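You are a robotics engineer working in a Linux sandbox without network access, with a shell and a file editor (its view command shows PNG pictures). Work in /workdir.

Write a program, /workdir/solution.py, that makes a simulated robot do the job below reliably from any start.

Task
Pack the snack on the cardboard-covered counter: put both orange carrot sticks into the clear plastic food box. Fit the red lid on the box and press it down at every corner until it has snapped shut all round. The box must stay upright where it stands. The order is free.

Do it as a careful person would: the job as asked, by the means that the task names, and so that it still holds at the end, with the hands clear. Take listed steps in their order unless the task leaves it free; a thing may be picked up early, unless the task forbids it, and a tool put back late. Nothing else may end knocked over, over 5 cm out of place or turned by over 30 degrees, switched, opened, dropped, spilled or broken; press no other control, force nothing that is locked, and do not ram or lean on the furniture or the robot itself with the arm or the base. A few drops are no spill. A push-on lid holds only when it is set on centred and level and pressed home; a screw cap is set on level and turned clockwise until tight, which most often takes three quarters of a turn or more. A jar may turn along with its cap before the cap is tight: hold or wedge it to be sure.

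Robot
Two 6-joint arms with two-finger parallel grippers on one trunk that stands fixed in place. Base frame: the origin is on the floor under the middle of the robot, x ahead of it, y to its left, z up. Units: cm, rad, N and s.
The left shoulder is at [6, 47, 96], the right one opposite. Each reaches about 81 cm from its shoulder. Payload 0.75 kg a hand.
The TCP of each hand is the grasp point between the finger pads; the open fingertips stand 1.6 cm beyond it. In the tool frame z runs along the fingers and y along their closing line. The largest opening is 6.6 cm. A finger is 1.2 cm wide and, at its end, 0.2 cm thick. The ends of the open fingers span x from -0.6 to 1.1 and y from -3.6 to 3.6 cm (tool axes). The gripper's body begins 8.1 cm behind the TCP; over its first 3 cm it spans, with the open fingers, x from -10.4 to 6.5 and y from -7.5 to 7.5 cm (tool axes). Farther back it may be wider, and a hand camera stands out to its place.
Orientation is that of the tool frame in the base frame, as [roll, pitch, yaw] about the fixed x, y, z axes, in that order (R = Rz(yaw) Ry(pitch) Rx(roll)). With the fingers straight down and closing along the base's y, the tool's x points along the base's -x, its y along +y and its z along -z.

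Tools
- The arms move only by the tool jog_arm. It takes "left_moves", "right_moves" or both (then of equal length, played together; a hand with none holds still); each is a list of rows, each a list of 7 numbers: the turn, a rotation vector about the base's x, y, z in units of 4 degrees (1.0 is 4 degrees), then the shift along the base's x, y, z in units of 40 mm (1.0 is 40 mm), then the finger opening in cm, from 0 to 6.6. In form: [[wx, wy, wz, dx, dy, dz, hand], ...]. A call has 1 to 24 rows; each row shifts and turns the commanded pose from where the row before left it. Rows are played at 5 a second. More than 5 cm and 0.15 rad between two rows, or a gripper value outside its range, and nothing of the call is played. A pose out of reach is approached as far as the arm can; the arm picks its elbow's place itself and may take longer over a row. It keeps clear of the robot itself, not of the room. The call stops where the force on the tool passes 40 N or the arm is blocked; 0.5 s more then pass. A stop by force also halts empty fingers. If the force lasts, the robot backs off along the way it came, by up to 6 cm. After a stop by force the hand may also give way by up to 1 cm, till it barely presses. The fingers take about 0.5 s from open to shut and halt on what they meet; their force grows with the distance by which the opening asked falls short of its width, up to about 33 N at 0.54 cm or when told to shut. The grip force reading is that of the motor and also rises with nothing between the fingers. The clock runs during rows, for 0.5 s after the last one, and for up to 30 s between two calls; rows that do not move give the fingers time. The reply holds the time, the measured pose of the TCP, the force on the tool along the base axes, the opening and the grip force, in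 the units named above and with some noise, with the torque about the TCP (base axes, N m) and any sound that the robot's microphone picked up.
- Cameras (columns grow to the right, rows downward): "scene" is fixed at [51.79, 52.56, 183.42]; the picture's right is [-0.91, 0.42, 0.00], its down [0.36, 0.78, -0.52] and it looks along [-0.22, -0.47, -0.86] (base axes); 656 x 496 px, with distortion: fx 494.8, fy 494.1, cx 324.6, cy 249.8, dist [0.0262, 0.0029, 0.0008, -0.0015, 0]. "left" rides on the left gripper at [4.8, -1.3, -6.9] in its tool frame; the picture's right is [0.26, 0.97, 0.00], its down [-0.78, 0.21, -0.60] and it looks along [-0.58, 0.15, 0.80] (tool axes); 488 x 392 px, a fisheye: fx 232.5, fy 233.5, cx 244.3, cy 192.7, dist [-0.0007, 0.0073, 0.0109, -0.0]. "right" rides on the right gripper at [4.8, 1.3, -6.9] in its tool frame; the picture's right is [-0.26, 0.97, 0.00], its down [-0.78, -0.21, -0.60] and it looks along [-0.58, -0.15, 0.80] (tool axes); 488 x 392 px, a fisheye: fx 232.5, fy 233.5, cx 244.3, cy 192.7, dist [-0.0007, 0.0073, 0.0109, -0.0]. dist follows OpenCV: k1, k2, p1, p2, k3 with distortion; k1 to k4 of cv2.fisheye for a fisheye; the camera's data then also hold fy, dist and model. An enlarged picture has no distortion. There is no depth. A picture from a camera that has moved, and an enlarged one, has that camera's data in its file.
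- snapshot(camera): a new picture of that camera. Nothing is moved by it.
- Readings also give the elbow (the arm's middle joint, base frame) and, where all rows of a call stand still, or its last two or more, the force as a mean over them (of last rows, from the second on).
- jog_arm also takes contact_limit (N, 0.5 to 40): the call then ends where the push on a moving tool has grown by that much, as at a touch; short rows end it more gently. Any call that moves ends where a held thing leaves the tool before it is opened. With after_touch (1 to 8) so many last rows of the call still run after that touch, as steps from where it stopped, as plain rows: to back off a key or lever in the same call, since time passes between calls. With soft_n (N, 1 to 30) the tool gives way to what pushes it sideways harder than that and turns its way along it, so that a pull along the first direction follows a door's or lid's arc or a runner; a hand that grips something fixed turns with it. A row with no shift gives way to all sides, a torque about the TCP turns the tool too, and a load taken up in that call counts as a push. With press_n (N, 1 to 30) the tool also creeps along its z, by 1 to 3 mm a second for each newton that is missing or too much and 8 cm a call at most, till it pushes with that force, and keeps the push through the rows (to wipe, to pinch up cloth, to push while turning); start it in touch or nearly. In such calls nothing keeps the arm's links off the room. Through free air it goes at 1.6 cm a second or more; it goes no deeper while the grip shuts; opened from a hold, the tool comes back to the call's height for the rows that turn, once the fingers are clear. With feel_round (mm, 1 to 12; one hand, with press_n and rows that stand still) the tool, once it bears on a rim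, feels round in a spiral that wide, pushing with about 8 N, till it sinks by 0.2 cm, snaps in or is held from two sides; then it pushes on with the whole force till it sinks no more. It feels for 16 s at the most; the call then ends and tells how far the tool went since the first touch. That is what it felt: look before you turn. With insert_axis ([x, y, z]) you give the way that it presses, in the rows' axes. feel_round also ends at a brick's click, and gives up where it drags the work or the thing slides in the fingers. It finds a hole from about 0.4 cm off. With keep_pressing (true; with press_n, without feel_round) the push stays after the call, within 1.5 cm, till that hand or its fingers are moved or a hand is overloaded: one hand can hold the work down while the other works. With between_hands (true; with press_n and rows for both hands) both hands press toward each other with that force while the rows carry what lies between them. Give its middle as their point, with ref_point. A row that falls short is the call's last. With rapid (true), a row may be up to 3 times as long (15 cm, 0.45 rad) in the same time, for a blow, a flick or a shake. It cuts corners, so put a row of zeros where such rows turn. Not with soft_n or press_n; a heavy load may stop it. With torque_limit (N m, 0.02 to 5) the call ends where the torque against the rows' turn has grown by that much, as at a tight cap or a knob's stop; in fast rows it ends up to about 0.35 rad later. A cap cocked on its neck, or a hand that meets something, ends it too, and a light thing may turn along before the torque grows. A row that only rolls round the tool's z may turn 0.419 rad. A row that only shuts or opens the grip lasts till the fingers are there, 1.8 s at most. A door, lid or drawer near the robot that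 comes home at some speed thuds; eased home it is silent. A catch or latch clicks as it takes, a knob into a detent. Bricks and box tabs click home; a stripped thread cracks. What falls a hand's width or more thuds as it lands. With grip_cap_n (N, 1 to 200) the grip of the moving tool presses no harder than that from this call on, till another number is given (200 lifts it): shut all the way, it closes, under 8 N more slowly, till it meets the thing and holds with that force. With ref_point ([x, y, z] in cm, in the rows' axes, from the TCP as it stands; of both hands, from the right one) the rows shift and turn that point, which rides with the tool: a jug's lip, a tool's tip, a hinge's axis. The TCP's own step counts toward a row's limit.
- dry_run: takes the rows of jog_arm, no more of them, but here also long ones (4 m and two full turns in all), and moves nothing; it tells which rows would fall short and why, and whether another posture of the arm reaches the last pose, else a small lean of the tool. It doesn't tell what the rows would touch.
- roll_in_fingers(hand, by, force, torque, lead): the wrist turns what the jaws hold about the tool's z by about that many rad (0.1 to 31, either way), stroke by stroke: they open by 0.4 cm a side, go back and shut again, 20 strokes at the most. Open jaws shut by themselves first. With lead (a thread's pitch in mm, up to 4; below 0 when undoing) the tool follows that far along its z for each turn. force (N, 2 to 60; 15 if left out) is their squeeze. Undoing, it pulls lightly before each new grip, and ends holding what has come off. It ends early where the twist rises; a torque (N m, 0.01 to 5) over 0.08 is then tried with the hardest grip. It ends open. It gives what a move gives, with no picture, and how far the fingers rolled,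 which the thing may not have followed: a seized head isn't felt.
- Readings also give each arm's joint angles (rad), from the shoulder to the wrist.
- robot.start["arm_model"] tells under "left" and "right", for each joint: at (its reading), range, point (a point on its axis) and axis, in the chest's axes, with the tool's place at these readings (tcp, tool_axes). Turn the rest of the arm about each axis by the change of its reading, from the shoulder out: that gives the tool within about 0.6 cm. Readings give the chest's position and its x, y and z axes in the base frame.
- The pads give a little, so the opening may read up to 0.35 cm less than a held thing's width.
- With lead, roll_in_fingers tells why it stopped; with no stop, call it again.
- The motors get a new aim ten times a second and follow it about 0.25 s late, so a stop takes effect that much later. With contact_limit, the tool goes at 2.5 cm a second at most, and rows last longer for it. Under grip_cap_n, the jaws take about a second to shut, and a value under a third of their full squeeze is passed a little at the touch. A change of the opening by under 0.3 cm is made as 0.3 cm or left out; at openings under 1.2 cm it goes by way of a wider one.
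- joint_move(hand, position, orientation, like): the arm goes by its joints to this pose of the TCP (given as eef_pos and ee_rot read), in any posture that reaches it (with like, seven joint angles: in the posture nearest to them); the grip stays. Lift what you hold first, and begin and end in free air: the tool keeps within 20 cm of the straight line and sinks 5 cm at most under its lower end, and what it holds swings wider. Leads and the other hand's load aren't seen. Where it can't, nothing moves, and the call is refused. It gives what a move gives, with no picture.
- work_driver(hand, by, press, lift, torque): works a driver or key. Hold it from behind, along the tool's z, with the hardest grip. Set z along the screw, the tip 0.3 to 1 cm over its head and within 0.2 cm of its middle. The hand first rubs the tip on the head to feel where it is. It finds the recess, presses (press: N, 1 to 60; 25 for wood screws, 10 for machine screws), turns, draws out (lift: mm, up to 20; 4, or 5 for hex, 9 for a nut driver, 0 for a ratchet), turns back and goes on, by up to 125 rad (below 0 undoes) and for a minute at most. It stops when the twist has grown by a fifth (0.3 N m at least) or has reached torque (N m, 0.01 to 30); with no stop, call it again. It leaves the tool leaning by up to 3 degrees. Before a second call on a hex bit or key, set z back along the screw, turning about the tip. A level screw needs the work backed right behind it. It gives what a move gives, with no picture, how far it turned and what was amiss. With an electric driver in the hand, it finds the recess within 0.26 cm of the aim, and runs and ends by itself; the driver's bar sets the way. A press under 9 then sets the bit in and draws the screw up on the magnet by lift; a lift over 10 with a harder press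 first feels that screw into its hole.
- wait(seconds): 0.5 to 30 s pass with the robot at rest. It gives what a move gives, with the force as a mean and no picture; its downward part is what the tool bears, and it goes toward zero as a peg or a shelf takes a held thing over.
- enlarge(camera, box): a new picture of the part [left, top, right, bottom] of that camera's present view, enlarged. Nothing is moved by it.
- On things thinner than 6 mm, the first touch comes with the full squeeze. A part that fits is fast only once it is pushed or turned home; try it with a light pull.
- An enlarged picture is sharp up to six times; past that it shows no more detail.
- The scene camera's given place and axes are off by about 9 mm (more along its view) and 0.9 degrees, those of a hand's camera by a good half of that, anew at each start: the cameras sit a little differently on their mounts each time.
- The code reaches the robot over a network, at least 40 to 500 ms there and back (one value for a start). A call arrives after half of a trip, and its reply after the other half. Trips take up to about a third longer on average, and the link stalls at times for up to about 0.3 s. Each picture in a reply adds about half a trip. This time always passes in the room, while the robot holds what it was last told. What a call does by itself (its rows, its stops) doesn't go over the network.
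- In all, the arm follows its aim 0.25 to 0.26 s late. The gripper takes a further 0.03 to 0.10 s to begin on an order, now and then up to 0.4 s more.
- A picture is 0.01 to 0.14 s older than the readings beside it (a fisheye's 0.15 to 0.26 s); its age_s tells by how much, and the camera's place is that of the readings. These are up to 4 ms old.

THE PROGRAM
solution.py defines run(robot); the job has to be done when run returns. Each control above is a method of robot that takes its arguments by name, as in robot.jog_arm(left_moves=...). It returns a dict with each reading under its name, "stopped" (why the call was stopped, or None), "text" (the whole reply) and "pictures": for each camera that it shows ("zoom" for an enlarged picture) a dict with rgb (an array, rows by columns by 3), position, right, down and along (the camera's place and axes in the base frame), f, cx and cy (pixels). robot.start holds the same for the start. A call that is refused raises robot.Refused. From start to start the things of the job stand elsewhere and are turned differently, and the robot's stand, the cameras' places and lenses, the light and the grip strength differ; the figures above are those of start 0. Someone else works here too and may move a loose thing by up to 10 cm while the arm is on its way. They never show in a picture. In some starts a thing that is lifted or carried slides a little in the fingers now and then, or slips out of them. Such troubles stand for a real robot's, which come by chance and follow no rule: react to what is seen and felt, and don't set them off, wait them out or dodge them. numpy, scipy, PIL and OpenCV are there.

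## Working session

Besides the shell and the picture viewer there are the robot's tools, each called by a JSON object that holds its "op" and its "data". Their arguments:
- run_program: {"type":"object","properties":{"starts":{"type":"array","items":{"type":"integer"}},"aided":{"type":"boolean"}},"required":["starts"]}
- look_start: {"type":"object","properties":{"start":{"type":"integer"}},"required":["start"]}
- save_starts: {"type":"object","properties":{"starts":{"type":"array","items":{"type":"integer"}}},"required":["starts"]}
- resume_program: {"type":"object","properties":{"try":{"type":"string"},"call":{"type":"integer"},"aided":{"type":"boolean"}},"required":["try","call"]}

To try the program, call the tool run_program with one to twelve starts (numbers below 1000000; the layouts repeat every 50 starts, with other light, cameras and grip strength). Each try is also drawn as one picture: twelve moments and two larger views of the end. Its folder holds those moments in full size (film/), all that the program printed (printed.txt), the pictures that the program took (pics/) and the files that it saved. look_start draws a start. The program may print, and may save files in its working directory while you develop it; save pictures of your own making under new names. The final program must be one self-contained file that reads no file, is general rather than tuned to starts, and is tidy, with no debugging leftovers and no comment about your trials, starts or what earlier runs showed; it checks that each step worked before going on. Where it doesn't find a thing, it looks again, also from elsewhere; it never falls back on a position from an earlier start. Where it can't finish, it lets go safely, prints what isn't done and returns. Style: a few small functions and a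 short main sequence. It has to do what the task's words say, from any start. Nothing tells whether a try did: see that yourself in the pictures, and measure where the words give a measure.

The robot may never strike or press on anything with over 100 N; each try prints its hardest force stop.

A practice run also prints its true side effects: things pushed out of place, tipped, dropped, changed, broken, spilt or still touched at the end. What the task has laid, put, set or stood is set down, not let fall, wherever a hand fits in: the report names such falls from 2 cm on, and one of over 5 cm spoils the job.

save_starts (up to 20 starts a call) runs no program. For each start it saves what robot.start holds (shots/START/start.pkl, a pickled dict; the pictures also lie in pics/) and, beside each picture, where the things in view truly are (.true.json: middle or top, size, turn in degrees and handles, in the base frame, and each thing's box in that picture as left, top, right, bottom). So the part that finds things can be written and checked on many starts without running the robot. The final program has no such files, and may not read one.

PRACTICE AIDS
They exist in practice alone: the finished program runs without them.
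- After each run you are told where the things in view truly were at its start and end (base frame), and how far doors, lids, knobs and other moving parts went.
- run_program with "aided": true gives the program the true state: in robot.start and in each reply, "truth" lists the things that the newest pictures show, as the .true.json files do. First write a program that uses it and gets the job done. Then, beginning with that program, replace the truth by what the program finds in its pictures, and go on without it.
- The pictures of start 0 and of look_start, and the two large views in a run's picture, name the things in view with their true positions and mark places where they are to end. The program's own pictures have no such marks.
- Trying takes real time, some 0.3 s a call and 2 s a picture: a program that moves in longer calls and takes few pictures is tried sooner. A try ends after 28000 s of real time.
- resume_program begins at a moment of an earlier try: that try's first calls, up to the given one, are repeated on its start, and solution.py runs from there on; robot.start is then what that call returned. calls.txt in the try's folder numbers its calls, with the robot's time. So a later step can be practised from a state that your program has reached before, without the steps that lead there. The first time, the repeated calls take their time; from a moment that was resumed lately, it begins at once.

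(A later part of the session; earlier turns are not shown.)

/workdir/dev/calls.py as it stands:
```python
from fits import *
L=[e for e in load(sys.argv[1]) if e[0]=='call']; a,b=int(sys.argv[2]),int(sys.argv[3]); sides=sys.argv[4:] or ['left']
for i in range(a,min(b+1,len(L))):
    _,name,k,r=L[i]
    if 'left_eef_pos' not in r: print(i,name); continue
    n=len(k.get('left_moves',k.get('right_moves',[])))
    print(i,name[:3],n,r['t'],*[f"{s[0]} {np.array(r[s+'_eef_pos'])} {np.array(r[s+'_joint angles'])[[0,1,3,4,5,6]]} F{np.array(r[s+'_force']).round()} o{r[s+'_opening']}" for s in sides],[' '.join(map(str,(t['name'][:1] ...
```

View /workdir/runs/050_start133/film.png

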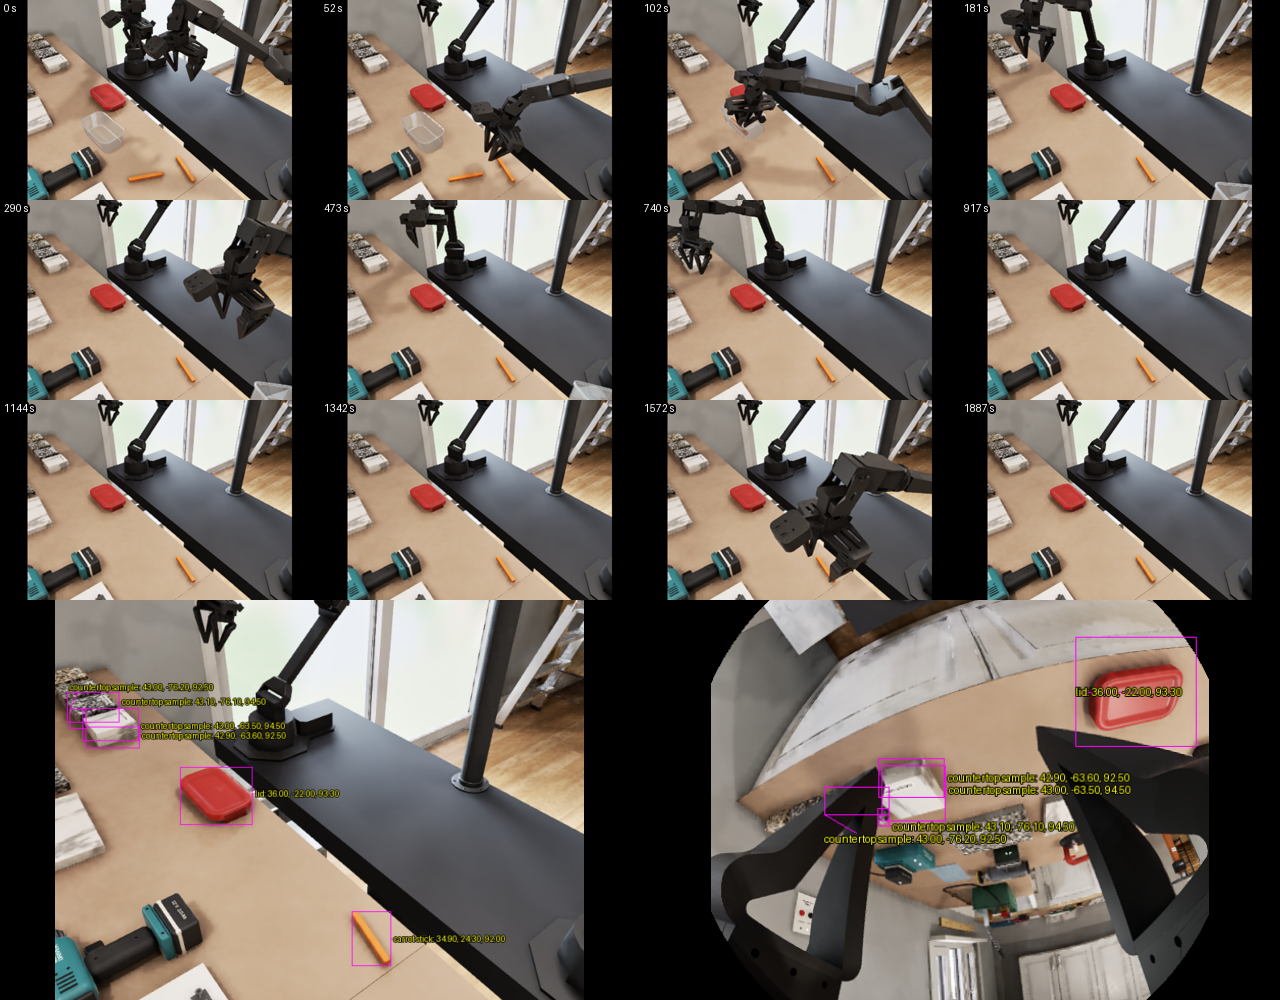

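```bash
cd /workdir; python3 dev/calls.py 050_start133 30 56 left | cut -c1-260; cat src/c_task.py
```

```text
30 jog 3 68.0 l [43.19 19.31 93.65] [ 0.73  0.14  1.94 -0.4   0.58  0.42] F[ 4. -5.  9.] o1.09 ['f 48.0 -2.3 94.5 -85 0', 'l 36.0 -22.0 93.3 -90 0'] 
31 jog 4 69.4 l [43.2  19.3  97.42] [ 0.73  0.09  1.86 -0.34  0.71  0.34] F[ -2.   1. -10.] o1.09 ['f 48.0 -2.3 94.5 -85 0', 'l 36.0 -22.0 93.3 -90 0'] 
32 jog 3 70.6 l [ 43.27  19.3  103.11] [ 0.73  0.04  1.72 -0.28  0.88  0.26] F[ -2.   0. -10.] o1.09 ['f 48.0 -2.3 94.5 -85 0', 'l 36.0 -22.0 93.3 -90 0'] 
33 jog 16 74.4 l [ 33.39   4.19 106.2 ] [ 1.08  0.21  1.36 -0.21  1.13 -0.6 ] F[-9. 18. -9.] o1.09 ['f 48.0 -2.3 94.5 -85 0', 'l 36.0 -22.0 93.3 -90 0'] 
34 wai 0 75.5 l [ 33.39   4.17 106.23] [ 1.08  0.22  1.36 -0.21  1.13 -0.6 ] F[-8. 16. -8.] o1.09 ['f 48.0 -2.3 94.5 -85 0', 'l 36.0 -22.0 93.3 -90 0'] 
35 snapshot
36 wai 0 84.7 l [ 33.41   4.07 106.36] [ 1.08  0.22  1.35 -0.21  1.13 -0.6 ] F[-4.  8. -3.] o1.09 ['f 48.0 -2.3 94.5 -85 0', 'l 36.0 -22.0 93.3 -90 0'] 
37 snapshot
38 jog 7 87.5 l [ 48.39  -2.25 103.47] [ 0.89  0.72  0.66 -0.09  1.17 -0.85] F[-21.  25.  -9.] o1.09 ['f 48.0 -2.3 94.5 -85 0', 'l 36.0 -22.0 93.3 -90 0'] 
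39 jog 2 88.6 l [ 48.36  -2.06 103.5 ] [ 0.89  0.73  0.65 -0.09  1.18 -0.86] F[ 6. -6. -3.] o1.09 ['f 48.0 -2.3 94.5 -85 0', 'l 36.0 -22.0 93.3 -90 0'] 
40 jog 2 89.6 l [ 48.31  -2.07 104.14] [ 0.89  0.73  0.63 -0.1   1.2  -0.86] F[ 10. -13.   2.] o1.09 ['f 48.0 -2.3 94.5 -85 0', 'l 36.0 -22.0 93.3 -90 0'] 
41 jog 2 90.6 l [ 48.39  -2.13 104.08] [ 0.89  0.73  0.64 -0.1   1.18 -0.85] F[ 24. -30.  10.] o1.09 ['f 48.0 -2.3 94.5 -85 0', 'l 36.0 -22.0 93.3 -90 0'] 
42 jog 2 91.6 l [ 48.27  -2.13 103.95] [ 0.89  0.72  0.66 -0.09  1.17 -0.85] F[ 24. -31.  10.] o1.09 ['f 48.0 -2.3 94.5 -85 0', 'l 36.0 -22.0 93.3 -90 0'] 
43 wai 0 92.6 l [ 48.27  -2.13 103.95] [ 0.89  0.72  0.66 -0.09  1.17 -0.85] F[ 22. -29.  10.] o1.09 ['f 48.0 -2.3 94.5 -85 0', 'l 36.0 -22.0 93.3 -90 0'] 
44 snapshot
45 jog 9 95.4 l [48.38 -0.77 95.73] [ 0.87  0.7   0.95 -0.12  0.96 -0.82] F[ 4. -5.  7.] o1.09 ['f 48.0 -2.3 94.5 -85 0', 'l 36.0 -22.0 93.3 -90 0'] 
46 jog 2 96.6 l [48.58 -0.86 95.43] [ 0.87  0.71  0.94 -0.11  0.97 -0.83] F[-0. -1.  7.] o1.09 ['f 48.0 -2.2 94.6 -84 1', 'l 36.0 -22.0 93.3 -90 0'] 
47 jog 2 97.6 l [48.78 -0.97 95.19] [ 0.87  0.72  0.92 -0.11  0.97 -0.83] F[-15.  17.   3.] o1.09 ['f 48.0 -2.2 94.5 -84 0', 'l 36.0 -22.0 93.3 -90 0'] 
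48 jog 2 98.6 l [48.82 -0.94 95.11] [ 0.87  0.72  0.92 -0.11  0.98 -0.82] F[-13.  16.   5.] o1.09 ['f 48.0 -2.2 94.5 -83 0', 'l 36.0 -22.0 93.3 -90 0'] 
49 jog 3 100.0 l [48.78 -0.88 94.91] [ 0.87  0.73  0.92 -0.12  0.98 -0.83] F[-8. 10.  8.] o1.71 ['f 47.9 -1.9 94.6 -82 0', 'l 36.0 -22.0 93.3 -90 0'] 
50 jog 7 102.0 l [ 48.44  -0.68 100.71] [ 0.87  0.74  0.69 -0.1   1.21 -0.86] F[ -3.   2. -10.] o1.74 ['f 47.3 -1.7 100.4 -84 1', 'l 36.0 -22.0 93.3 -90 0'] 
51 jog 2 103.0 l [ 48.61  -0.68 103.57] [ 0.87  0.74  0.62 -0.1   1.26 -0.87] F[ -2.   2. -10.] o1.74 ['f 47.4 -1.7 103.2 -84 1', 'l 36.0 -22.0 93.3 -90 0'] 
52 jog 17 108.3 l [ 19.43  47.16 116.37] [ 0.3  -0.9   1.93 -0.21  1.75  0.23] F[  2.   2. -12.] o1.82 ['f 21.1 44.9 116.2 9 21', 'l 36.0 -22.0 93.3 -90 0'] 
53 jog 13 112.2 l [ 19.45  47.13 116.48] [ 0.31 -0.9   1.93 -0.22  1.75  0.24] F[ 3.  1. -1.] o1.82 ['f 21.1 44.9 116.2 9 21', 'l 36.0 -22.0 93.3 -90 0'] 
54 wai 0 113.2 l [ 19.43  47.14 116.48] [ 0.3  -0.9   1.93 -0.21  1.75  0.23] F[ 2.  2. -2.] o1.82 ['f 21.1 44.9 116.2 9 21', 'l 36.0 -22.0 93.3 -90 0'] 
55 snapshot
56 jog 13 124.2 l [ 19.46  47.13 116.61] [ 0.31 -0.9   1.93 -0.22  1.75  0.23] F[ 0. -2. -5.] o1.88 ['f 21.0 44.9 116.3 9 20', 'l 36.0 -22.0 93.3 -90 0'] 


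# ---------------------------------------------------------------- plans

FLOOR = -5.95  # inside bottom of the box, from its rim


def room_around(box, points):
    """How far points keep from the box."""
    p = apply(inv(box), points)
    return np.maximum(outside(p, *BOX.size), p[:, 2])


def room_within(p):
    """How far points in the box's frame that reach into it keep from its walls."""
    wall = outside(p, 7.55, 3.95, 2) - 0.09 * np.minimum(p[:, 2], 0)
    return np.maximum(-wall, p[:, 2] + 0.5 * np.maximum(wall - 1.5, 0))


def plan_stick(arm, stick, box, goal, floor, fixed_hold=None):
    """The tool in the stick's frame, and the stick in the frame of a box at goal, as near to floor as can be."""
    def poses(x, ends):
        along, roll, pitch, u, v, height, *angles = x
        hold = (shift(along, 0, 0.028 * abs(roll) + 0.009 * abs(pitch) - 1.1) @ turn('XYZ', (roll, pitch, ends[0]))
                @ DOWN @ shift(-0.5, 0, -TIP))
        laid = shift(u, v, floor + 0.55 + height) @ turn('ZYX', np.add(angles, [ends[1], 0, 0])) @ shift(z=0.55)
        return hold if fixed_hold is None else fixed_hold, laid

    def misfit(x, ends):
        hold, laid = poses(x, ends)
        pick, place = stick @ hold, goal @ laid @ hold
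        body = apply(pick, BODY)
        taking = np.r_[57.6 - arm.stretch(pick), 4 - abs(x[0]), 2.8 - abs(x[2]) / 10, room_around(box, apply(pick, HAND)) - 1,
                       body[:, 2] - COUNTER - np.clip(body[:, 0] - stick[0, 3] + 6, 2, 6)]
        laying = np.r_[57.9 - arm.stretch(place), 59.6 - arm.stretch(raised(place, 6 - x[5])), 3.5 - x[5],
                       room_within(apply(laid @ hold, HAND)) - 0.7, room_within(apply(laid, STICK[::5])) - 0.6,
                       apply(laid, np.vstack([apply(hold, HAND), STICK[::5]]))[:, 2] - floor + 0.1]
        return np.r_[x / scales, 10 * np.minimum(np.r_[taking * (fixed_hold is None), laying], 0)]

    scales, plans = np.array([4, 5, 30, 2, 2, 0.4, 15, 25, 25]), []
    for ends in product((0, 180) if fixed_hold is None else [0], (0, 180)):
        result = least_squares(misfit, 0.1 * scales, method='lm', x_scale=scales, max_nfev=600, args=[ends])
        hold, laid = poses(result.x, ends)
        joints, misses = zip(arm.posture(stick @ hold), arm.posture(goal @ laid @ hold))
        if max(misses) < 0.6 and result.fun[len(scales):].min() > -8:
            plans.append((result.cost + 10 * sum(misses) + 0.2 * sum(q[5] ** 2 for q in joints), hold, laid))
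            print('  stick plan %.1f' % plans[-1][0], result.x, result.fun[9:].min() / 10)
    if not plans:
        raise Trouble(f'the {arm.side} arm finds no way to lay the carrot stick in the box')
    return min(plans, key=lambda plan: plan[0])[1:]


def lid_hold(swing, along, flip):
    """The tool in the lid's frame, pinching its -y side between the rim's top and the skirt's lower edge."""
    return (shift(along, -3.7, 0) @ turn('x', 53) @ DOWN @ shift(0, -0.95, 0.55 - 0.5 * abs(np.sin(np.radians(swing))))
            @ turn('YZ', (swing, flip)) @ shift(-0.5, 0, -TIP))


def hooking(arm, box):
    """The lid's way onto the box, in the box's frame: tilted, it is hooked over one end, then over the far side."""
    end = np.sign(apply(inv(box), arm.shoulder)[0])
    stages = [(0.6, 0.8, 4.6, 10, 5), (0.6, 0.8, 3, 10, 5), (-0.1, 0.8, 3, 10, 5), (-0.5, 0.8, 2.2, 10, 0),
              (-0.45, -0.15, 2.1, 10, 0), (-0.45, -0.6, 1.75, 9.5, 0)]
    return [shift(end * x, y, z) @ turn('xy', (-tilt, end * dip)) for x, y, z, tilt, dip in stages]


def passable(arm, tools, box, spare=0.1):
    """Whether the tool can go straight from pose to pose, with its body clear of box and counter."""
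    body = np.vstack([apply(T, BODY) for T in tools])
    return (max(map(arm.stretch, tools)) < 58.2 and room_around(box, body).min() > 2
            and body[:, 2].min() > COUNTER - 1 and arm.follows(tools, spare))


def plan_lid(arm, lid, goal, box):
    """The plainest way to move the lid to goal: both poses, turned end for end as needed, and the hold."""
    ways = product((0, 10, -10, 20, -20, 28, -28), (0, 2, -2, 3.5, -3.5), (180, 0), (0, 180), (0, 180))
    ways = sorted(ways, key=lambda way: abs(way[0]) / 5 + abs(way[1]) + (way[2] == 0))
    for (straight, spare), (swing, along, flip, *ends) in product([(True, 0.4), (False, 0.4), (False, 0.1)], ways):
        hold, start, end = lid_hold(swing, along, flip), lid @ turn('z', ends[0]), goal @ turn('z', ends[1])
        over = end @ hooking(arm, end)[0] @ hold
        tools = [start @ hold @ shift(z=-5), start @ hold, raised(start @ hold, 9), raised(over, 3), over, end @ hold]
        if all(passable(arm, part, box, spare) for part in ([tools] if straight else [tools[:2], tools[3:]])):
            print('  lid plan', swing, along, flip, ends, straight, spare)
            return start, end, hold
    raise Trouble(f'the {arm.side} arm finds no way to hold the lid')


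# ---------------------------------------------------------------- steps

def sticks_in(view, box):
    """The orange area in the box, counted in carrot sticks."""
    orange, cells = view.plan('orange', raised(box, FLOOR + 0.6)[:3, 3], (9, 9))
    return np.sum((orange > 0.5) & (outside(apply(inv(box), cells), *BOX.size) < 0)) * CELL ** 2 / 14


def take_stick(arm, stick, hold):
    """Grip a carrot stick with the fingertips on the counter, which tells its height best."""
    arm.approach(CARROT, stick, raised(hold, 1), (7, 1.8, 0))
    arm.press(3)
    arm.take(CARROT, hold, 1.12)


def lay_stick(arm, stick, box, floor):
    """Pick up a carrot stick and lay it in the box, at the height of floor."""
    hold, laid = plan_stick(arm, stick, box, box, floor)
    take_stick(arm, stick, hold)
    aim = pose(box[:3, 3], (box @ laid @ hold)[:3, :3])
    arm.face(min((aim @ shift(-2, aside) for aside in (10, -10)), key=arm.distance), 24)
    box = arm.locate(BOX, box)
    held, quality = fit(arm.look(), CARROT, arm.pose @ inv(hold), 2, (1.5, 0.2, 0.3, 3, 6, 3))
    print('  held', six(hold @ inv(arm.pose) @ held), '%.2f' % quality, arm.opening, tshort('carrot stick'))
    if quality < 0.35:
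        raise Trouble('the carrot stick is not seen in the fingers')
    hold, laid = plan_stick(arm, stick, box, box, floor, inv(held) @ arm.pose)
    arm.travel(box @ raised(laid @ hold, 9))
    arm.close_in(BOX, box, [raised(laid @ hold, height) for height in (9, 0)], (0.5, 0.5, 0.5, 0.5, 0.5, 0.7))
    print('  laid', arm.opening, arm.resting, tshort('carrot stick'), tshort('food box'))
    arm.check_grip(CARROT)
    arm.let_go(2.1)
    print('  opened', tshort('carrot stick'), tshort('food box'))
    arm.go(raised(arm.pose, 8), stride=1.5)


def pass_stick(arm, stick, box):
    """Set a carrot stick down beside the box, where the other arm reaches it; its new pose."""
    x, y, _ = arm.shoulder - box[:3, 3]
    spot = shift(*box[:2, 3], stick[2, 3] + 4.85) @ turn('z', np.degrees(np.arctan2(y, x)) + 90) @ shift(y=-13.5)
    hold, laid = plan_stick(arm, stick, box, spot, FLOOR)
    take_stick(arm, stick, hold)
    arm.set_down(spot @ laid @ hold)
    arm.release(3.6)
    return level(spot @ laid)


def take_lid(arm, lid, hold, width=1.93):
    arm.approach(LID, lid, hold, (7, 2.5, 1, 0))
    arm.take(LID, hold, width)


def move_by_flap(arm, lid, goals, tilt, box):
    """Take a lid that lies on its back by an end flap and bring it to one of the goals; whether one is in reach."""
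    for goal, end, side in product(goals, (1, -1), (1, -1)):
        hold = shift(8.35 * end, -0.4 * side, -1.9) @ turn('XZ', (tilt * side, -90 * side)) @ shift(-0.5, 0, -TIP)
        ways = [[T @ hold @ shift(z=-6), T @ hold, raised(T @ hold, 8)] for T in (lid, goal)]
        if room_around(box, apply(goal, CAP)).min() > 3 and all(passable(arm, way, box) for way in ways):
            print('  flip plan', six(goal), end, side)
            take_lid(arm, lid, hold, 0.3)
            arm.set_down(goal @ hold)
            return True
    return False


def turn_lid_over(arm, lid, spot, box):
    """Lean the lid on its side at spot and let it down onto its flaps; if it is hemmed in, only move it to spot."""
    places = [shift(spot[0, 3], spot[1, 3] + aside * np.sign(spot[1, 3] - box[1, 3]), COUNTER) for aside in (0, 4, 8)]
    leaning = [T @ shift(6, 0, 5.2) @ turn('ZX', (90 * side, 63 * side)) for T in places for side in (1, -1)]
    lying = [T @ turn('ZX', (90 * side, 180)) for T in places for side in (1, -1)]
    if move_by_flap(arm, lid, leaning, 44, box):
        arm.let_go(2.4)
        arm.go(shift(x=-10) @ arm.pose, stride=1)
    elif move_by_flap(arm, lid, lying, 0, box):
        arm.release(3.6)


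def see_lid(view, guess, reach):
    lid, quality = fit(view, LID, guess, reach, reach * np.array([1, 1, 1, 3, 3, 3]))
    print('  see', six(lid), '%.2f' % quality, true_on(), SPY.n)
    if quality < 0.5:
        raise Trouble('the lid is not seen above the box')
    return lid


def hook_lid(arm, zoom, box, held):
    """Steer the held lid onto the box by the other hand's pictures; its pose in the box's frame."""
    way = hooking(arm, box)
    arm.travel(box @ raised(way[0], 1.4) @ inv(held))
    arm.check_grip(LID)
    view = zoom()
    lid = see_lid(view, inv(box) @ arm.pose @ held, 2.5)
    seen, quality = fit(view, BOX, np.eye(4), 0.6, (0.3, 0.3, 0.02, 0.1, 0.1, 1))
    print('  box', six(seen), '%.2f' % quality)
    if quality < 0.3 or apart(seen, np.eye(4)) > 0.3:
        raise Trouble('the box is no longer where it was')
    for goal, within, corrections in zip(way, (0.4, 0.22, *[np.inf] * 4), (3, 3, 1, 1, 1, 0)):
        print('  goal', six(goal))
        for _ in range(6):
            before = arm.pose @ held
            arm.settle(before @ inv(lid) @ goal @ inv(held), 0.08, 0.7, corrections)
            lid = see_lid(zoom(), lid @ inv(before) @ arm.pose @ held, 0.8)
            if norm(difference(lid, goal) * [1, 1, 0.4, 4, 4, 6]) < within:
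                break
        if norm(difference(lid, goal) * [0.5, 0.5, 1, 8, 15, 10]) > 0.9:
            raise Trouble('the lid has caught on the box')
    return lid


def press(arm, lid, x, y, force, rub=None):
    """Press down on a point of the lid with the shut fingertips; the lid's pose."""
    tip = shift(-1, 0, -TIP)
    above = arm.tipped(arm.leaning(apply(lid, np.array([x, y, 4.5])), 15), tip) @ tip
    arm.travel(above, 0)
    lid = arm.close_in(LID, lid, [raised(inv(lid) @ above, height) for height in (0, -3.9)])
    arm.press(force, rub)
    print('  pressed', x, y, six(inv(lid) @ arm.pose @ shift(1, 0, TIP)), SPY.last[arm.side + '_force'], tshort('lid'), tshort('food box'))
    arm.go(raised(arm.pose, 5), stride=1.5)
    return lid


def level_lid(arm, zoom, box):
    """Rub the lid toward where it still rests on the rim, until it has dropped in all round."""
    lid = see_lid(zoom(), shift(z=SEATED + 0.3), 1.2)
    for length in (0.7, 0.9, 1.1):
        if 2.3 < slope(lid) < 10:
            rub = length * lid[:3, :2] @ lid[2, :2] / norm(lid[2, :2])
            press(arm, box @ lid, 0, 0, 1.5, box[:2, :3] @ rub)
            lid = see_lid(zoom(), shift(*rub / 2) @ lid, 1.2)
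            print('! rubbed', six(lid), true_on(), tshort('food box'))
    if slope(lid) > 2.3 or lid[2, 3] > SEATED + 0.7:
        raise Trouble('the lid does not sit level on the box')


def slide_back(arm, lid, stand):
    """Draw the shut box toward where it stood, pressing behind its middle so that it does not tip; the lid's pose."""
    way = (stand - lid)[:2, 3] / apart(lid, stand)
    length = min(apart(lid, stand), 4)
    lid = press(arm, lid, *-2 * way @ lid[:2, :2], 6, length * way)
    return arm.examine(LID, shift(*length * way) @ lid)


class Job:
    """The steps of the job, and what is known so far."""

    def __init__(self, robot):
        self.robot, self.arms = robot, [Arm(robot, 'left'), Arm(robot, 'right')]
        self.box = self.witness = None  # the box, and the arm that last measured it
        self.stand = None  # where the box stood before the lid touched it
        self.lid_spot = None  # where the lid last lay on the counter
        self.stick = None  # the carrot stick whose turn it is
        self.packed, self.seated = 0, False

    def call(self, T, *goals):
        """The arm that best reaches T, and the goals too if it can; the other one makes way."""
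        arm, other = sorted(self.arms, key=lambda arm: max([arm.distance(T) + 4, *map(arm.distance, goals)]))
        other.park()
        return arm

    def overviews(self):
        """Pictures of the work area: from the fixed camera, then from both hands."""
        for arm in self.arms:
            arm.park()
        yield View(self.robot.snapshot(camera='scene')['pictures']['scene'])
        for y in (12, -12, 35, -35):
            arm = self.call(shift(y=y))
            arm.face(arm.leaning(np.array([42, y, COUNTER]), 0), 36, OPEN)
            yield arm.look()

    def guesses(self, shape):
        known = self.box if shape is BOX else self.stick if shape is CARROT else None
        if known is not None:
            yield known
        for view in self.overviews():
            yield from [level(T) for T, merit in sightings(view, shape, (42, 4), (22, 46)) if merit > 0.1][:4]

    def find(self, shape, wanted=lambda T: True):
        """Look for a thing and measure it from close by; the arm that did, and the thing's pose."""
        for guess in filter(wanted, self.guesses(shape)):
            try:
                goal = self.box if shape is CARROT or self.lid_spot is None else self.lid_spot
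                arm = self.call(guess, guess if shape is BOX else goal)
                print('find', shape.name, six(guess), arm.side, SPY.n, SPY.t)
                if shape is not BOX and arm is not self.witness and not self.on_box(shape, guess):
                    self.box, self.witness = arm.examine(BOX, self.box), arm
                T = arm.examine(shape, guess, wanted)
                print('  found', six(T), tshort(shape.name), 'skew', six(pose(rotation=arm.skew))[3:])
                return arm, T
            except Trouble as trouble:
                print('!', trouble)
        raise Trouble(f'no {shape.name} is found')

    def on_box(self, shape, T):
        return outside(apply(inv(self.box), T[:3, 3]), *BOX.size) < shape.size[1] - 0.9

    def pack_stick(self):
        """Put one carrot stick into the box; True once both are seen in it."""
        self.witness, self.box = self.find(BOX)
        seen = sticks_in(self.witness.look(), self.box)
        print('! sticks seen %.2f' % seen, self.packed, SPY.t)
        if seen > (0.7 if self.packed >= 2 else 1.7):  # one may lie on the other
            return True
        try:
            arm, self.stick = self.find(CARROT, lambda T: not self.on_box(CARROT, T))
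        except Trouble:
            if seen > 1.15:
                return True
            raise
        if arm.distance(self.box) > 66.5:
            self.stick = pass_stick(arm, self.stick, self.box)
        else:
            lay_stick(arm, self.stick, self.box, FLOOR + (1.1 if seen > 0.3 else 0.2))
            self.stick, self.packed = None, self.packed + 1
        return False

    def seat_lid(self):
        """Set the lid on the box; a lid that lies on it askew is first taken off again."""
        arm, lid = self.find(LID)
        if lid[2, 2] < 0:
            turn_lid_over(arm, lid, lid if self.lid_spot is None else self.lid_spot, self.box)
            raise Trouble('the lid lay on its back')
        if self.on_box(LID, lid) and self.lid_spot is not None:
            lid, spot, hold = plan_lid(arm, lid, self.lid_spot, self.box)
            take_lid(arm, lid, hold)
            arm.source = spot @ hold
            raise Trouble('the lid did not sit right')
        self.lid_spot = level(lid)
        lid, box, hold = plan_lid(arm, lid, self.box, self.box)
        zoom = self.arms[arm is self.arms[0]].watch(box)
        take_lid(arm, lid, hold)
        hook_lid(arm, zoom, box, inv(hold))
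        self.stand = box if self.stand is None else self.stand
        for listener in self.arms:
            listener.snapped = False
        arm.release(4.3)
        level_lid(arm, zoom, box)
        self.seated = True

    def snapped(self):
        """Whether a snap has been heard since the lid was set on."""
        return self.stand is not None and any(arm.snapped for arm in self.arms)

    def shut_lid(self):
        """Press the lid until it snaps, slide the box back if it has crept, and press at every corner."""
        arm = self.call(self.box)
        lid = arm.examine(LID, raised(self.box, SEATED))
        for force in (12, 20):
            if not self.snapped():
                lid = press(arm, lid, 0, 0, force)
        if self.snapped() and apart(lid, self.stand) > 2.5:
            lid = slide_back(arm, lid, self.stand)
        for x, y in ((1, 1), (-1, -1), (1, -1), (-1, 1)):
            lid = press(arm, lid, 5.2 * x, 1.8 * y, 8)
        if not self.snapped():
            self.seated = False
            raise Trouble('the lid does not snap')

    def close_box(self):
        if not (self.seated or self.snapped()):
            self.seat_lid()
        self.shut_lid()
        return True

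    def clear(self):
        """Set down what is held and take the hands away."""
        self.witness = None
        for arm in self.arms * 2:
            try:
                if arm.source is not None and arm.opening > 0.1:
                    arm.set_down(arm.source)
                    arm.release(3.6)
                elif arm.lifted(arm.pose)[2, 3] > arm.pose[2, 3] + 1:
                    arm.go(arm.pose @ shift(z=-4), stride=1.5)
                arm.hull, arm.source = HAND, None
                arm.park()
            except (Trouble, self.robot.Refused) as trouble:
                print('!', trouble)

    def persist(self, step, tries=8):
        """Repeat a step until it tells that it is done; after a failure the cameras look from elsewhere."""
        failures = 0
        for _ in range(tries):
            for arm in self.arms:
                arm.aside = (0, -0.22, 0.15)[failures % 3]
            try:
                if step():
                    return True
            except (Trouble, self.robot.Refused) as trouble:
                print('!', trouble, SPY.n, SPY.t)
                failures += 1
                self.clear()
        return False


def run(robot):
    job = Job(robot)
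    if not job.persist(job.pack_stick):
        print('! Not done: the carrot sticks are not both in the box, and the lid is not on.')
    elif not job.persist(job.close_box):
        print('! Not done: the lid is not', 'pressed at every corner.' if job.snapped() else 'shut on the box.')
    job.clear()
    print('! end', SPY.n, SPY.t)
```

```bash
cd /workdir; cat src/b_arm.py; cat src/z_spy.py
```

```text
# ---------------------------------------------------------------- arms

DOWN = turn('y', 180)
JOINTS = [0, 1, 3, 4, 5, 6]  # the reading of the third joint is a placeholder
LEVER = np.array([1, 1, 1, 8, 8, 8])  # weighs turns against shifts
BODY = np.vstack([block((-3.5, 3.5), np.linspace(-7.5, 7.5, 9), [-8.1]),  # of the gripper, with its cameras
                  block((4, 6.3), (-2.3, 2.3), (-6.3, -8.2)), block((-10.4, -6.5), (-2.5, 2.5), [-8.1])])
HAND = np.vstack([BODY, *(block((-0.38 * s, 1 + 0.26 * s), (-1.2 - 0.32 * s, 1.2 + 0.32 * s), [TIP - s])
                          for s in np.linspace(0, 6.5, 14))])


class Arm:
    """One arm: its kinematics, its moves and the camera on its hand."""

    def __init__(self, robot, side):
        self.robot, self.side = robot, side
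        model, chest = robot.start['arm_model'][side], [0, 0, robot.start['chest position'][2]]
        self.zero, self.limits, axes, points = (np.array(model[k])[JOINTS] for k in ('at', 'range', 'axis', 'point'))
        self.axes, self.points = axes / norm(axes, axis=1, keepdims=True), points + chest
        self.home = pose(np.add(model['tcp'], chest), Rotation.from_matrix(np.transpose(model['tool_axes'])).as_matrix())
        self.limits[[2, 4], 0] = 0.6, 0.05  # keeps elbow and wrist bent
        self.shoulder = self.points[1]
        self.slack = np.array([0.002, 0.012, 0.006, 0.003, 0.003, 0.003])  # by how much each joint trails
        self.way = np.zeros(6)  # in which direction each joint last moved
        self.skew = np.eye(3)  # turns the hand as read into the hand as its camera finds it
        self.grip, self.width, self.snapped = OPEN, 0, False
        self.aside = 0  # how far round a thing the camera goes to look at it (rad)
        self.hull, self.source = HAND, None  # the hand with what it holds, and the tool's pose to put that back
        self.read(robot.start)
        self.mount, self.mount_quality = np.eye(4), 0
        self.calibrate(robot.start['pictures'][side])

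    def read(self, reply):
        position, angles = reply[self.side + '_eef_pos'], reply[self.side + '_ee_rot']
        self.reading = pose(position, Rotation.from_euler('xyz', angles).as_matrix())
        self.joints = np.array(reply[self.side + '_joint angles'])[JOINTS]
        self.opening = reply[self.side + '_opening']
        self.resting = reply[self.side + '_force'][2] > 14  # more than the joints' friction explains
        self.snapped |= 'heard: snap' in reply['text']
        return reply

    def skewed(self, T):
        return pose(T[:3, 3], self.skew @ T[:3, :3])

    @property
    def pose(self):
        return self.skewed(self.reading)

    def forward(self, joints):
        """The tool's pose and its Jacobian."""
        T, axes, points = np.eye(4), [], []
        for axis, point, angle in zip(self.axes, self.points, joints - self.zero):
            axes.append(T[:3, :3] @ axis)
            points.append(apply(T, point))
            R = cv2.Rodrigues(axis * angle)[0]
            T = T @ pose(point - R @ point, R)
        T = T @ self.home
        return T, np.c_[np.cross(axes, T[:3, 3] - points), axes].T

    def solve(self, goal, joints, margin):
        """The joint angles next to the given ones that come nearest to goal, and the miss."""
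        goal = pose(goal[:3, 3], self.skew.T @ goal[:3, :3])
        low, high = (self.limits + [margin, -margin]).T
        for _ in range(40):
            T, J = self.forward(joints)
            error, J = difference(T, goal) * LEVER, J * LEVER[:, None]
            for _ in range(2):  # the second time without the joints that run into a limit
                step = np.linalg.solve(J.T @ J + 0.1 * np.eye(6), J.T @ error)
                J = J * ~((joints <= low) & (step < 0) | (joints >= high) & (step > 0))
            joints = np.clip(joints + step / max(1, 4 * np.abs(step).max()), low, high)
            if norm(step) < 1e-4:
                break
        return joints, norm(error)

    def posture(self, goal, margin=0.15):
        """The usual joint angles for goal, and the miss."""
        found = []
        for roll in (0, 2, -2):
            found.append(self.solve(goal, np.array([self.zero[0], 0, 1.3, 0, 1.3, roll]), margin))
            if found[-1][1] < 0.1:
                break
        return min(found, key=lambda entry: entry[1])

    def trace(self, joints, poses, stride, margin=0.05):
        """Joint angles and miss at each point of the straight ways from pose to pose."""
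        path = [self.solve(poses[0], joints, -0.5)]
        for start, goal in zip(poses, poses[1:]):
            route = difference(start, goal)
            count = int(max(norm(route[:3]), 25 * norm(route[3:])) / stride) + 1
            for k in range(1, count + 1):
                path.append(self.solve(moved(start, route * k / count), path[-1][0], margin))
        return zip(*path)

    def follows(self, poses, spare):
        """Whether the tool can go straight from pose to pose, with that much of the wrist's roll to spare."""
        joints, miss = self.posture(poses[0])
        if miss > 0.1:
            return False
        path, misses = self.trace(joints, poses, 4, 0.15)
        return max(misses) < 0.3 and np.abs(path)[:, 5].max() < self.limits[5, 1] - spare

    def distance(self, T):
        return norm(T[:2, 3] - self.shoulder[:2])

    def stretch(self, goal):
        """Distance from the shoulder to the wrist at that pose."""
        return norm((goal @ shift(z=-20))[:3, 3] - self.shoulder)

    def play(self, steps, **options):
        """Play steps (shift, turn) of the commanded pose, split to fit the limits of a row."""
        rows = []
        for step in steps:
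            count = int(max(norm(step[:3]) / 4.8, norm(step[3:]) / 0.145)) + 1
            rows += [[*np.degrees(step[3:]) / 4 / count, *step[:3] / 4 / count, self.grip]] * count
        for i in range(0, len(rows), 24):
            moves = {self.side + '_moves': np.array(rows[i:i + 24]).tolist()}
            stopped = self.read(self.robot.jog_arm(**moves, **options))['stopped']
            if stopped:
                self.way = np.zeros(6)
                raise Trouble(f'the {self.side} arm was stopped: {stopped}')

    def go(self, *goals, stride=3.0, **options):
        """Move straight through goals, leading each joint by its slack; how far each falls short."""
        path, _ = self.trace(self.joints, [self.pose, *goals], stride)
        aims = [path[0] + self.way * self.slack]
        for here, there in zip(path, path[1:]):
            self.way = np.where(np.abs(there - here) > 4e-4, np.sign(there - here), self.way)
            aims += [q + self.way * self.slack for q in ([here, there] if len(aims) == 1 else [there])]
        aims = [self.forward(q)[0] for q in aims]
        self.play([difference(a, b) for a, b in zip(aims, aims[1:])], **options)
        return (path[-1] - self.solve(self.pose, self.joints, -0.5)[0]) * self.way

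    def settle(self, goal, within=0.1, stride=1.2, corrections=3):
        """Go to goal and correct until the readings show it, learning the joints' slack."""
        self.go(goal, stride=stride)
        for _ in range(corrections):
            if self.resting or norm(difference(self.pose, goal) * [1, 1, 1, 10, 10, 10]) < within:
                break
            self.slack = np.clip(self.slack + 0.4 * self.go(goal), 0.001, 0.024)

    def lifted(self, T):
        """The tool's pose, raised if need be until the hand and what it holds are above the things."""
        return raised(T, max(0, RIM + 3.5 - apply(T, self.hull)[:, 2].min()))

    def travel(self, goal, grip=None):
        """Rise above the things, cross over (by the joints if a straight way fails) and come down on goal."""
        if self.lifted(self.pose)[2, 3] > self.pose[2, 3] + 0.5:
            self.go(self.lifted(self.pose))
        self.grip = self.grip if grip is None else grip
        route, last = [self.lifted(goal)], self.posture(self.lifted(goal), 0.05)[0]
        path, misses = self.trace(self.joints, [self.pose, *route], 4)
        if max(misses) > 1.5 or np.abs(path[-1] - last).max() > 0.3:
            steps = np.linspace(path[0], last, int(np.abs(last - path[0]).max() / 0.11) + 2)
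            route = [self.lifted(self.skewed(self.forward(q)[0])) for q in steps[1:]]
        self.go(*route, goal, stride=4)

    def fingers(self, opening):
        self.grip = opening
        self.play([np.zeros(6)] * 3)

    def park(self):
        rest = shift(20, self.shoulder[1], 114) @ turn('y', -15) @ DOWN
        if apart(self.pose, rest) > 4:
            self.travel(rest, OPEN)

    def leaning(self, target, lean, bearing=None):
        """The tool at target, pointing down and away from the shoulder (or along bearing)."""
        x, y, _ = target - self.shoulder
        bearing = np.degrees(np.arctan2(y, x)) if bearing is None else bearing
        return shift(*target) @ turn('ZY', (bearing, -lean)) @ DOWN

    def tipped(self, T, offset):
        """T, tipped outward about its origin until the arm is long enough for T @ offset."""
        axis = np.cross(T[:3, 3] - self.shoulder, [0, 0, 1])
        poses = [moved(T, np.r_[0, 0, 0, angle * axis / norm(axis)]) for angle in np.arange(0, 1.2, 0.04)]
        return next((T for T in poses if self.stretch(T @ offset) < 57.8), poses[-1])

    def face(self, T, distance, grip=None):
        """Go to where the camera sees T's origin past the fingers, with the tool turned much like T."""
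        side = np.sign(self.shoulder[1])
        back = pose(-np.array([4.8, -1.3 * side, -6.9]) - distance * np.array([-0.36, 0.1 * side, 0.93]))
        self.travel(self.tipped(moved(T, np.r_[0, 0, 0, 0, 0, side * self.aside]), back) @ back, grip)

    def calibrate(self, picture):
        """Find how the camera sits on the hand from the open fingers in its picture."""
        tool, quality = fit(View(picture), FINGERS, self.reading, 1.2, (0.5, 0.5, 0.7, 0.4, 0.4, 0.4))
        if quality >= self.mount_quality:
            self.mount, self.mount_quality = inv(tool) @ self.reading, quality

    def look(self):
        self.read(self.robot.wait(seconds=0.5))
        picture = self.robot.snapshot(camera=self.side)['pictures'][self.side]
        if self.mount_quality < 0.5 and self.opening > OPEN - 0.1:
            self.calibrate(picture)
        return View(picture, self.pose @ self.mount @ inv(self.reading))

    def locate(self, shape, guess, wanted=lambda T: True, least=0.28):
        """Find a thing around guess. Box and lid stand level on the counter, so they show how the hand is skewed."""
        for T, merit in sightings(self.look(), shape, guess[:2, 3], (13, 13)):
            if merit > least and wanted(T):
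                break
        else:
            raise Trouble(f'the {self.side} camera does not find the {shape.name}')
        T = T if T[:2, 0] @ guess[:2, 0] > 0 else T @ turn('z', 180)
        if shape is CARROT:
            return level(T)
        in_hand, skew = inv(self.pose) @ T, level(T)[:3, :3] @ T[:3, :3].T @ self.skew
        if skew[2, 2] > np.cos(np.radians(13)) and (shape is BOX or T[2, 3] < RIM - 1.5):
            self.skew = skew
        elif shape is BOX:
            raise Trouble('the box does not seem to stand level')
        return self.pose @ in_hand

    def examine(self, shape, guess, wanted=lambda T: True):
        """Look at a thing from close by, and again if it was not in the middle of the picture."""
        for _ in range(3):
            self.face(self.leaning(guess[:3, 3], -10), 25, OPEN)
            before, guess = guess, self.locate(shape, guess, wanted, 0.45 if shape is BOX else 0.35)
            if apart(before, guess) < 5:
                break
        return guess

    def close_in(self, shape, T, tools, doubt=(1, 1, 1, 3, 3, 3)):
        """Go through tool poses given in a thing's frame, measuring the thing anew at each but the last."""
        reach, least = (0.75, 0.3) if shape is BOX else (3, 0.4)
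        for tool in tools[:-1]:
            self.settle(T @ tool, within=0.3, stride=2)
            T, quality = fit(self.look(), shape, T, reach, doubt)
            print('  close', shape.name, six(T), '%.2f' % quality, tshort(shape.name))
            if quality < least:
                raise Trouble(f'the {shape.name} is no longer where it was')
            reach, doubt = 0.6, np.multiply(doubt, 0.45)
        self.settle(T @ tools[-1])
        return T

    def approach(self, shape, T, hold, gaps):
        """Bring the opened fingers to a thing along their own direction."""
        self.travel(T @ hold @ shift(z=-gaps[0]), 3.2)
        self.close_in(shape, T, [hold @ shift(z=-gap) for gap in gaps], (1, 1, 0.5, 2, 2, 3) if shape is CARROT else (1, 1, 1, 3, 3, 3))

    def press(self, force, rub=None):
        """Sink straight down until the hand, or what it holds, bears with that force; then rub along a shift."""
        before, options = self.joints, dict(press_n=force, insert_axis=[0, 0, -1])
        for _ in range(4):
            height = self.pose[2, 3]
            self.play([np.zeros(6)] * 10, **options)
            if self.pose[2, 3] > height - 0.2:
                break
        self.way = np.where(np.abs(self.joints - before) > 0.004, np.sign(self.joints - before), self.way)
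        if rub is not None:
            self.go(shift(*rub) @ self.pose, stride=0.15, **options)

    def take(self, shape, hold, width):
        """Grip the thing between the fingers, where it has that width, and lift it."""
        self.hull = np.vstack([HAND, apply(inv(hold), np.vstack(shape.parts))])
        self.source, self.width = self.pose, width
        self.fingers(0)
        print('  gripped', self.opening, self.pose[2, 3], tshort(shape.name))
        self.go(raised(self.pose, 4), stride=1.5)
        self.check_grip(shape)

    def check_grip(self, shape):
        if abs(self.opening - self.width) > 0.25:
            raise Trouble(f'the {shape.name} is not held properly')

    def let_go(self, opening):
        self.hull, self.source = HAND, None
        self.fingers(opening)

    def release(self, opening):
        """Open the fingers and draw them back without lifting what lies between them."""
        self.let_go(opening)
        self.go(raised(self.pose @ shift(z=-2), -0.4), self.pose @ shift(z=-5), stride=1)

    def set_down(self, tool):
        """Lower what the hand holds onto the counter, which it meets at about that pose of the tool."""
        if apart(self.pose, tool) > 1.5:
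            self.travel(raised(tool, 1.5))
        self.settle(raised(tool, 1.5))
        self.press(4)

    def watch(self, box):
        """Aim the camera at the box from the side; a function that takes enlarged pictures in the box's frame."""
        self.face(self.leaning(box[:3, 3], 27, -94 * np.sign(self.shoulder[1])), 31, OPEN)
        box = self.locate(BOX, box)
        view = self.look()
        corners = view.pixels(apply(box, block((-10.5, 10.5), (-6.5, 6.5), (-6, 6))))
        frame = np.clip([corners.min(0), corners.max(0)], 0, view.rgb.shape[1::-1]).astype(int).ravel().tolist()

        def zoom(origin):
            picture = self.robot.enlarge(camera=self.side, box=frame)['pictures']['zoom']
            return View(picture, inv(origin) @ view.correction)

        box, quality = fit(zoom(np.eye(4)), BOX, box, 0.8)
        print('  watch', six(box), '%.2f' % quality)
        if quality < 0.5:
            raise Trouble(f'the {self.side} camera does not see the box clearly')
        return lambda: zoom(box)


# ---- development harness
import pickle, sys, re, traceback, time
np.set_printoptions(precision=2, suppress=True, linewidth=220)
LOG = []
def six(T): return np.r_[T[:3, 3], Rotation.from_matrix(T[:3, :3]).as_euler('xyz', degrees=True)]
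class Spy:
    def __init__(s, robot): s.robot = robot; s.start = robot.start; s.Refused = robot.Refused; s.last = robot.start; s.n = 0; s.t = 0; s.seen = {}; LOG.append(('call', 'start', {}, robot.start)); global SPY; SPY = s
    def __getattr__(s, name):
        def call(**k):
            r = getattr(s.robot, name)(**k); s.n += 1; s.last = r; s.t = r.get('t', s.t); LOG.append(('call', name, k, r))
            extra = [l for l in r['text'].split('\n') if l and not re.match(r'(t:|left|right|chest|stops so|picture|truth)', l)]
            if extra and name not in ('snapshot', 'enlarge'): print('   >>', s.n, r['t'], extra)
            return r
        return call
def truth(name):
    return [x for x in SPY.last.get('truth', []) if x['name'] == name]
def tpose(t, shape): return shift(*t['centre'][:2], t['centre'][2] + t['size'][2] / 2) @ turn('z', t['yaw'])
def tshort(name): return [(*t['centre'], t['yaw'], t['tilt']) for t in truth({'box': 'food box'}.get(name, name))]
def true_on():
    b, l = truth('food box'), truth('lid')
    if not b or not l: return ''
    p = apply(inv(shift(*b[0]['centre'][:2], RIM) @ turn('z', b[0]['yaw'])), np.add(l[0]['centre'], [0, 0, .9]))
    return 'true %s %g tilt %g' % (p, (l[0]['yaw'] - b[0]['yaw'] + 90) % 180 - 90, l[0]['tilt'])
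_fit = fit
def fit(view, shape, guess, reach, doubt=(3, 3, 3, 10, 10, 10)):
    T, q = _fit(view, shape, guess, reach, doubt)
    LOG.append(('fit', shape.colour, dict(pictures=[view.picture], poses=[view.pose.copy()], guess=guess, reach=reach, doubt=doubt, n=SPY.n, truth=SPY.last.get('truth')), (T, q)))
    return T, q
_run = run
def run(robot):
    out = sys.stdout; sys.stdout = open('out.txt', 'w')
    try: _run(Spy(robot))
    except Exception: traceback.print_exc(file=sys.stdout); print('CRASH', file=out)
    finally:
        pickle.dump(LOG, open('log.pkl', 'wb')); sys.stdout.close(); sys.stdout = out
        print(''.join(l for l in open('out.txt') if l.startswith('!')), end='')
MODE = 'all'
if MODE != 'all':
    def _pack(self): self.witness, self.box = self.find(BOX); return True
    def _shut(self):
        arm = self.call(self.box); lid = arm.examine(LID, raised(self.box, SEATED))
        for force in (12, 20):
            if not self.snapped(): lid = press(arm, lid, 0, 0, force)
        print('! snapped', self.snapped(), true_on())
        if not self.snapped(): raise Trouble('the lid does not snap')
    Job.pack_stick = _pack; Job.shut_lid = _shut
if MODE == 'bad':
    _hooking = hooking
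    def hooking(arm, box):
        way = _hooking(arm, box)
        return way[:3] + [raised(T, 0.25) @ turn('z', 1) for T in way[3:]]
```

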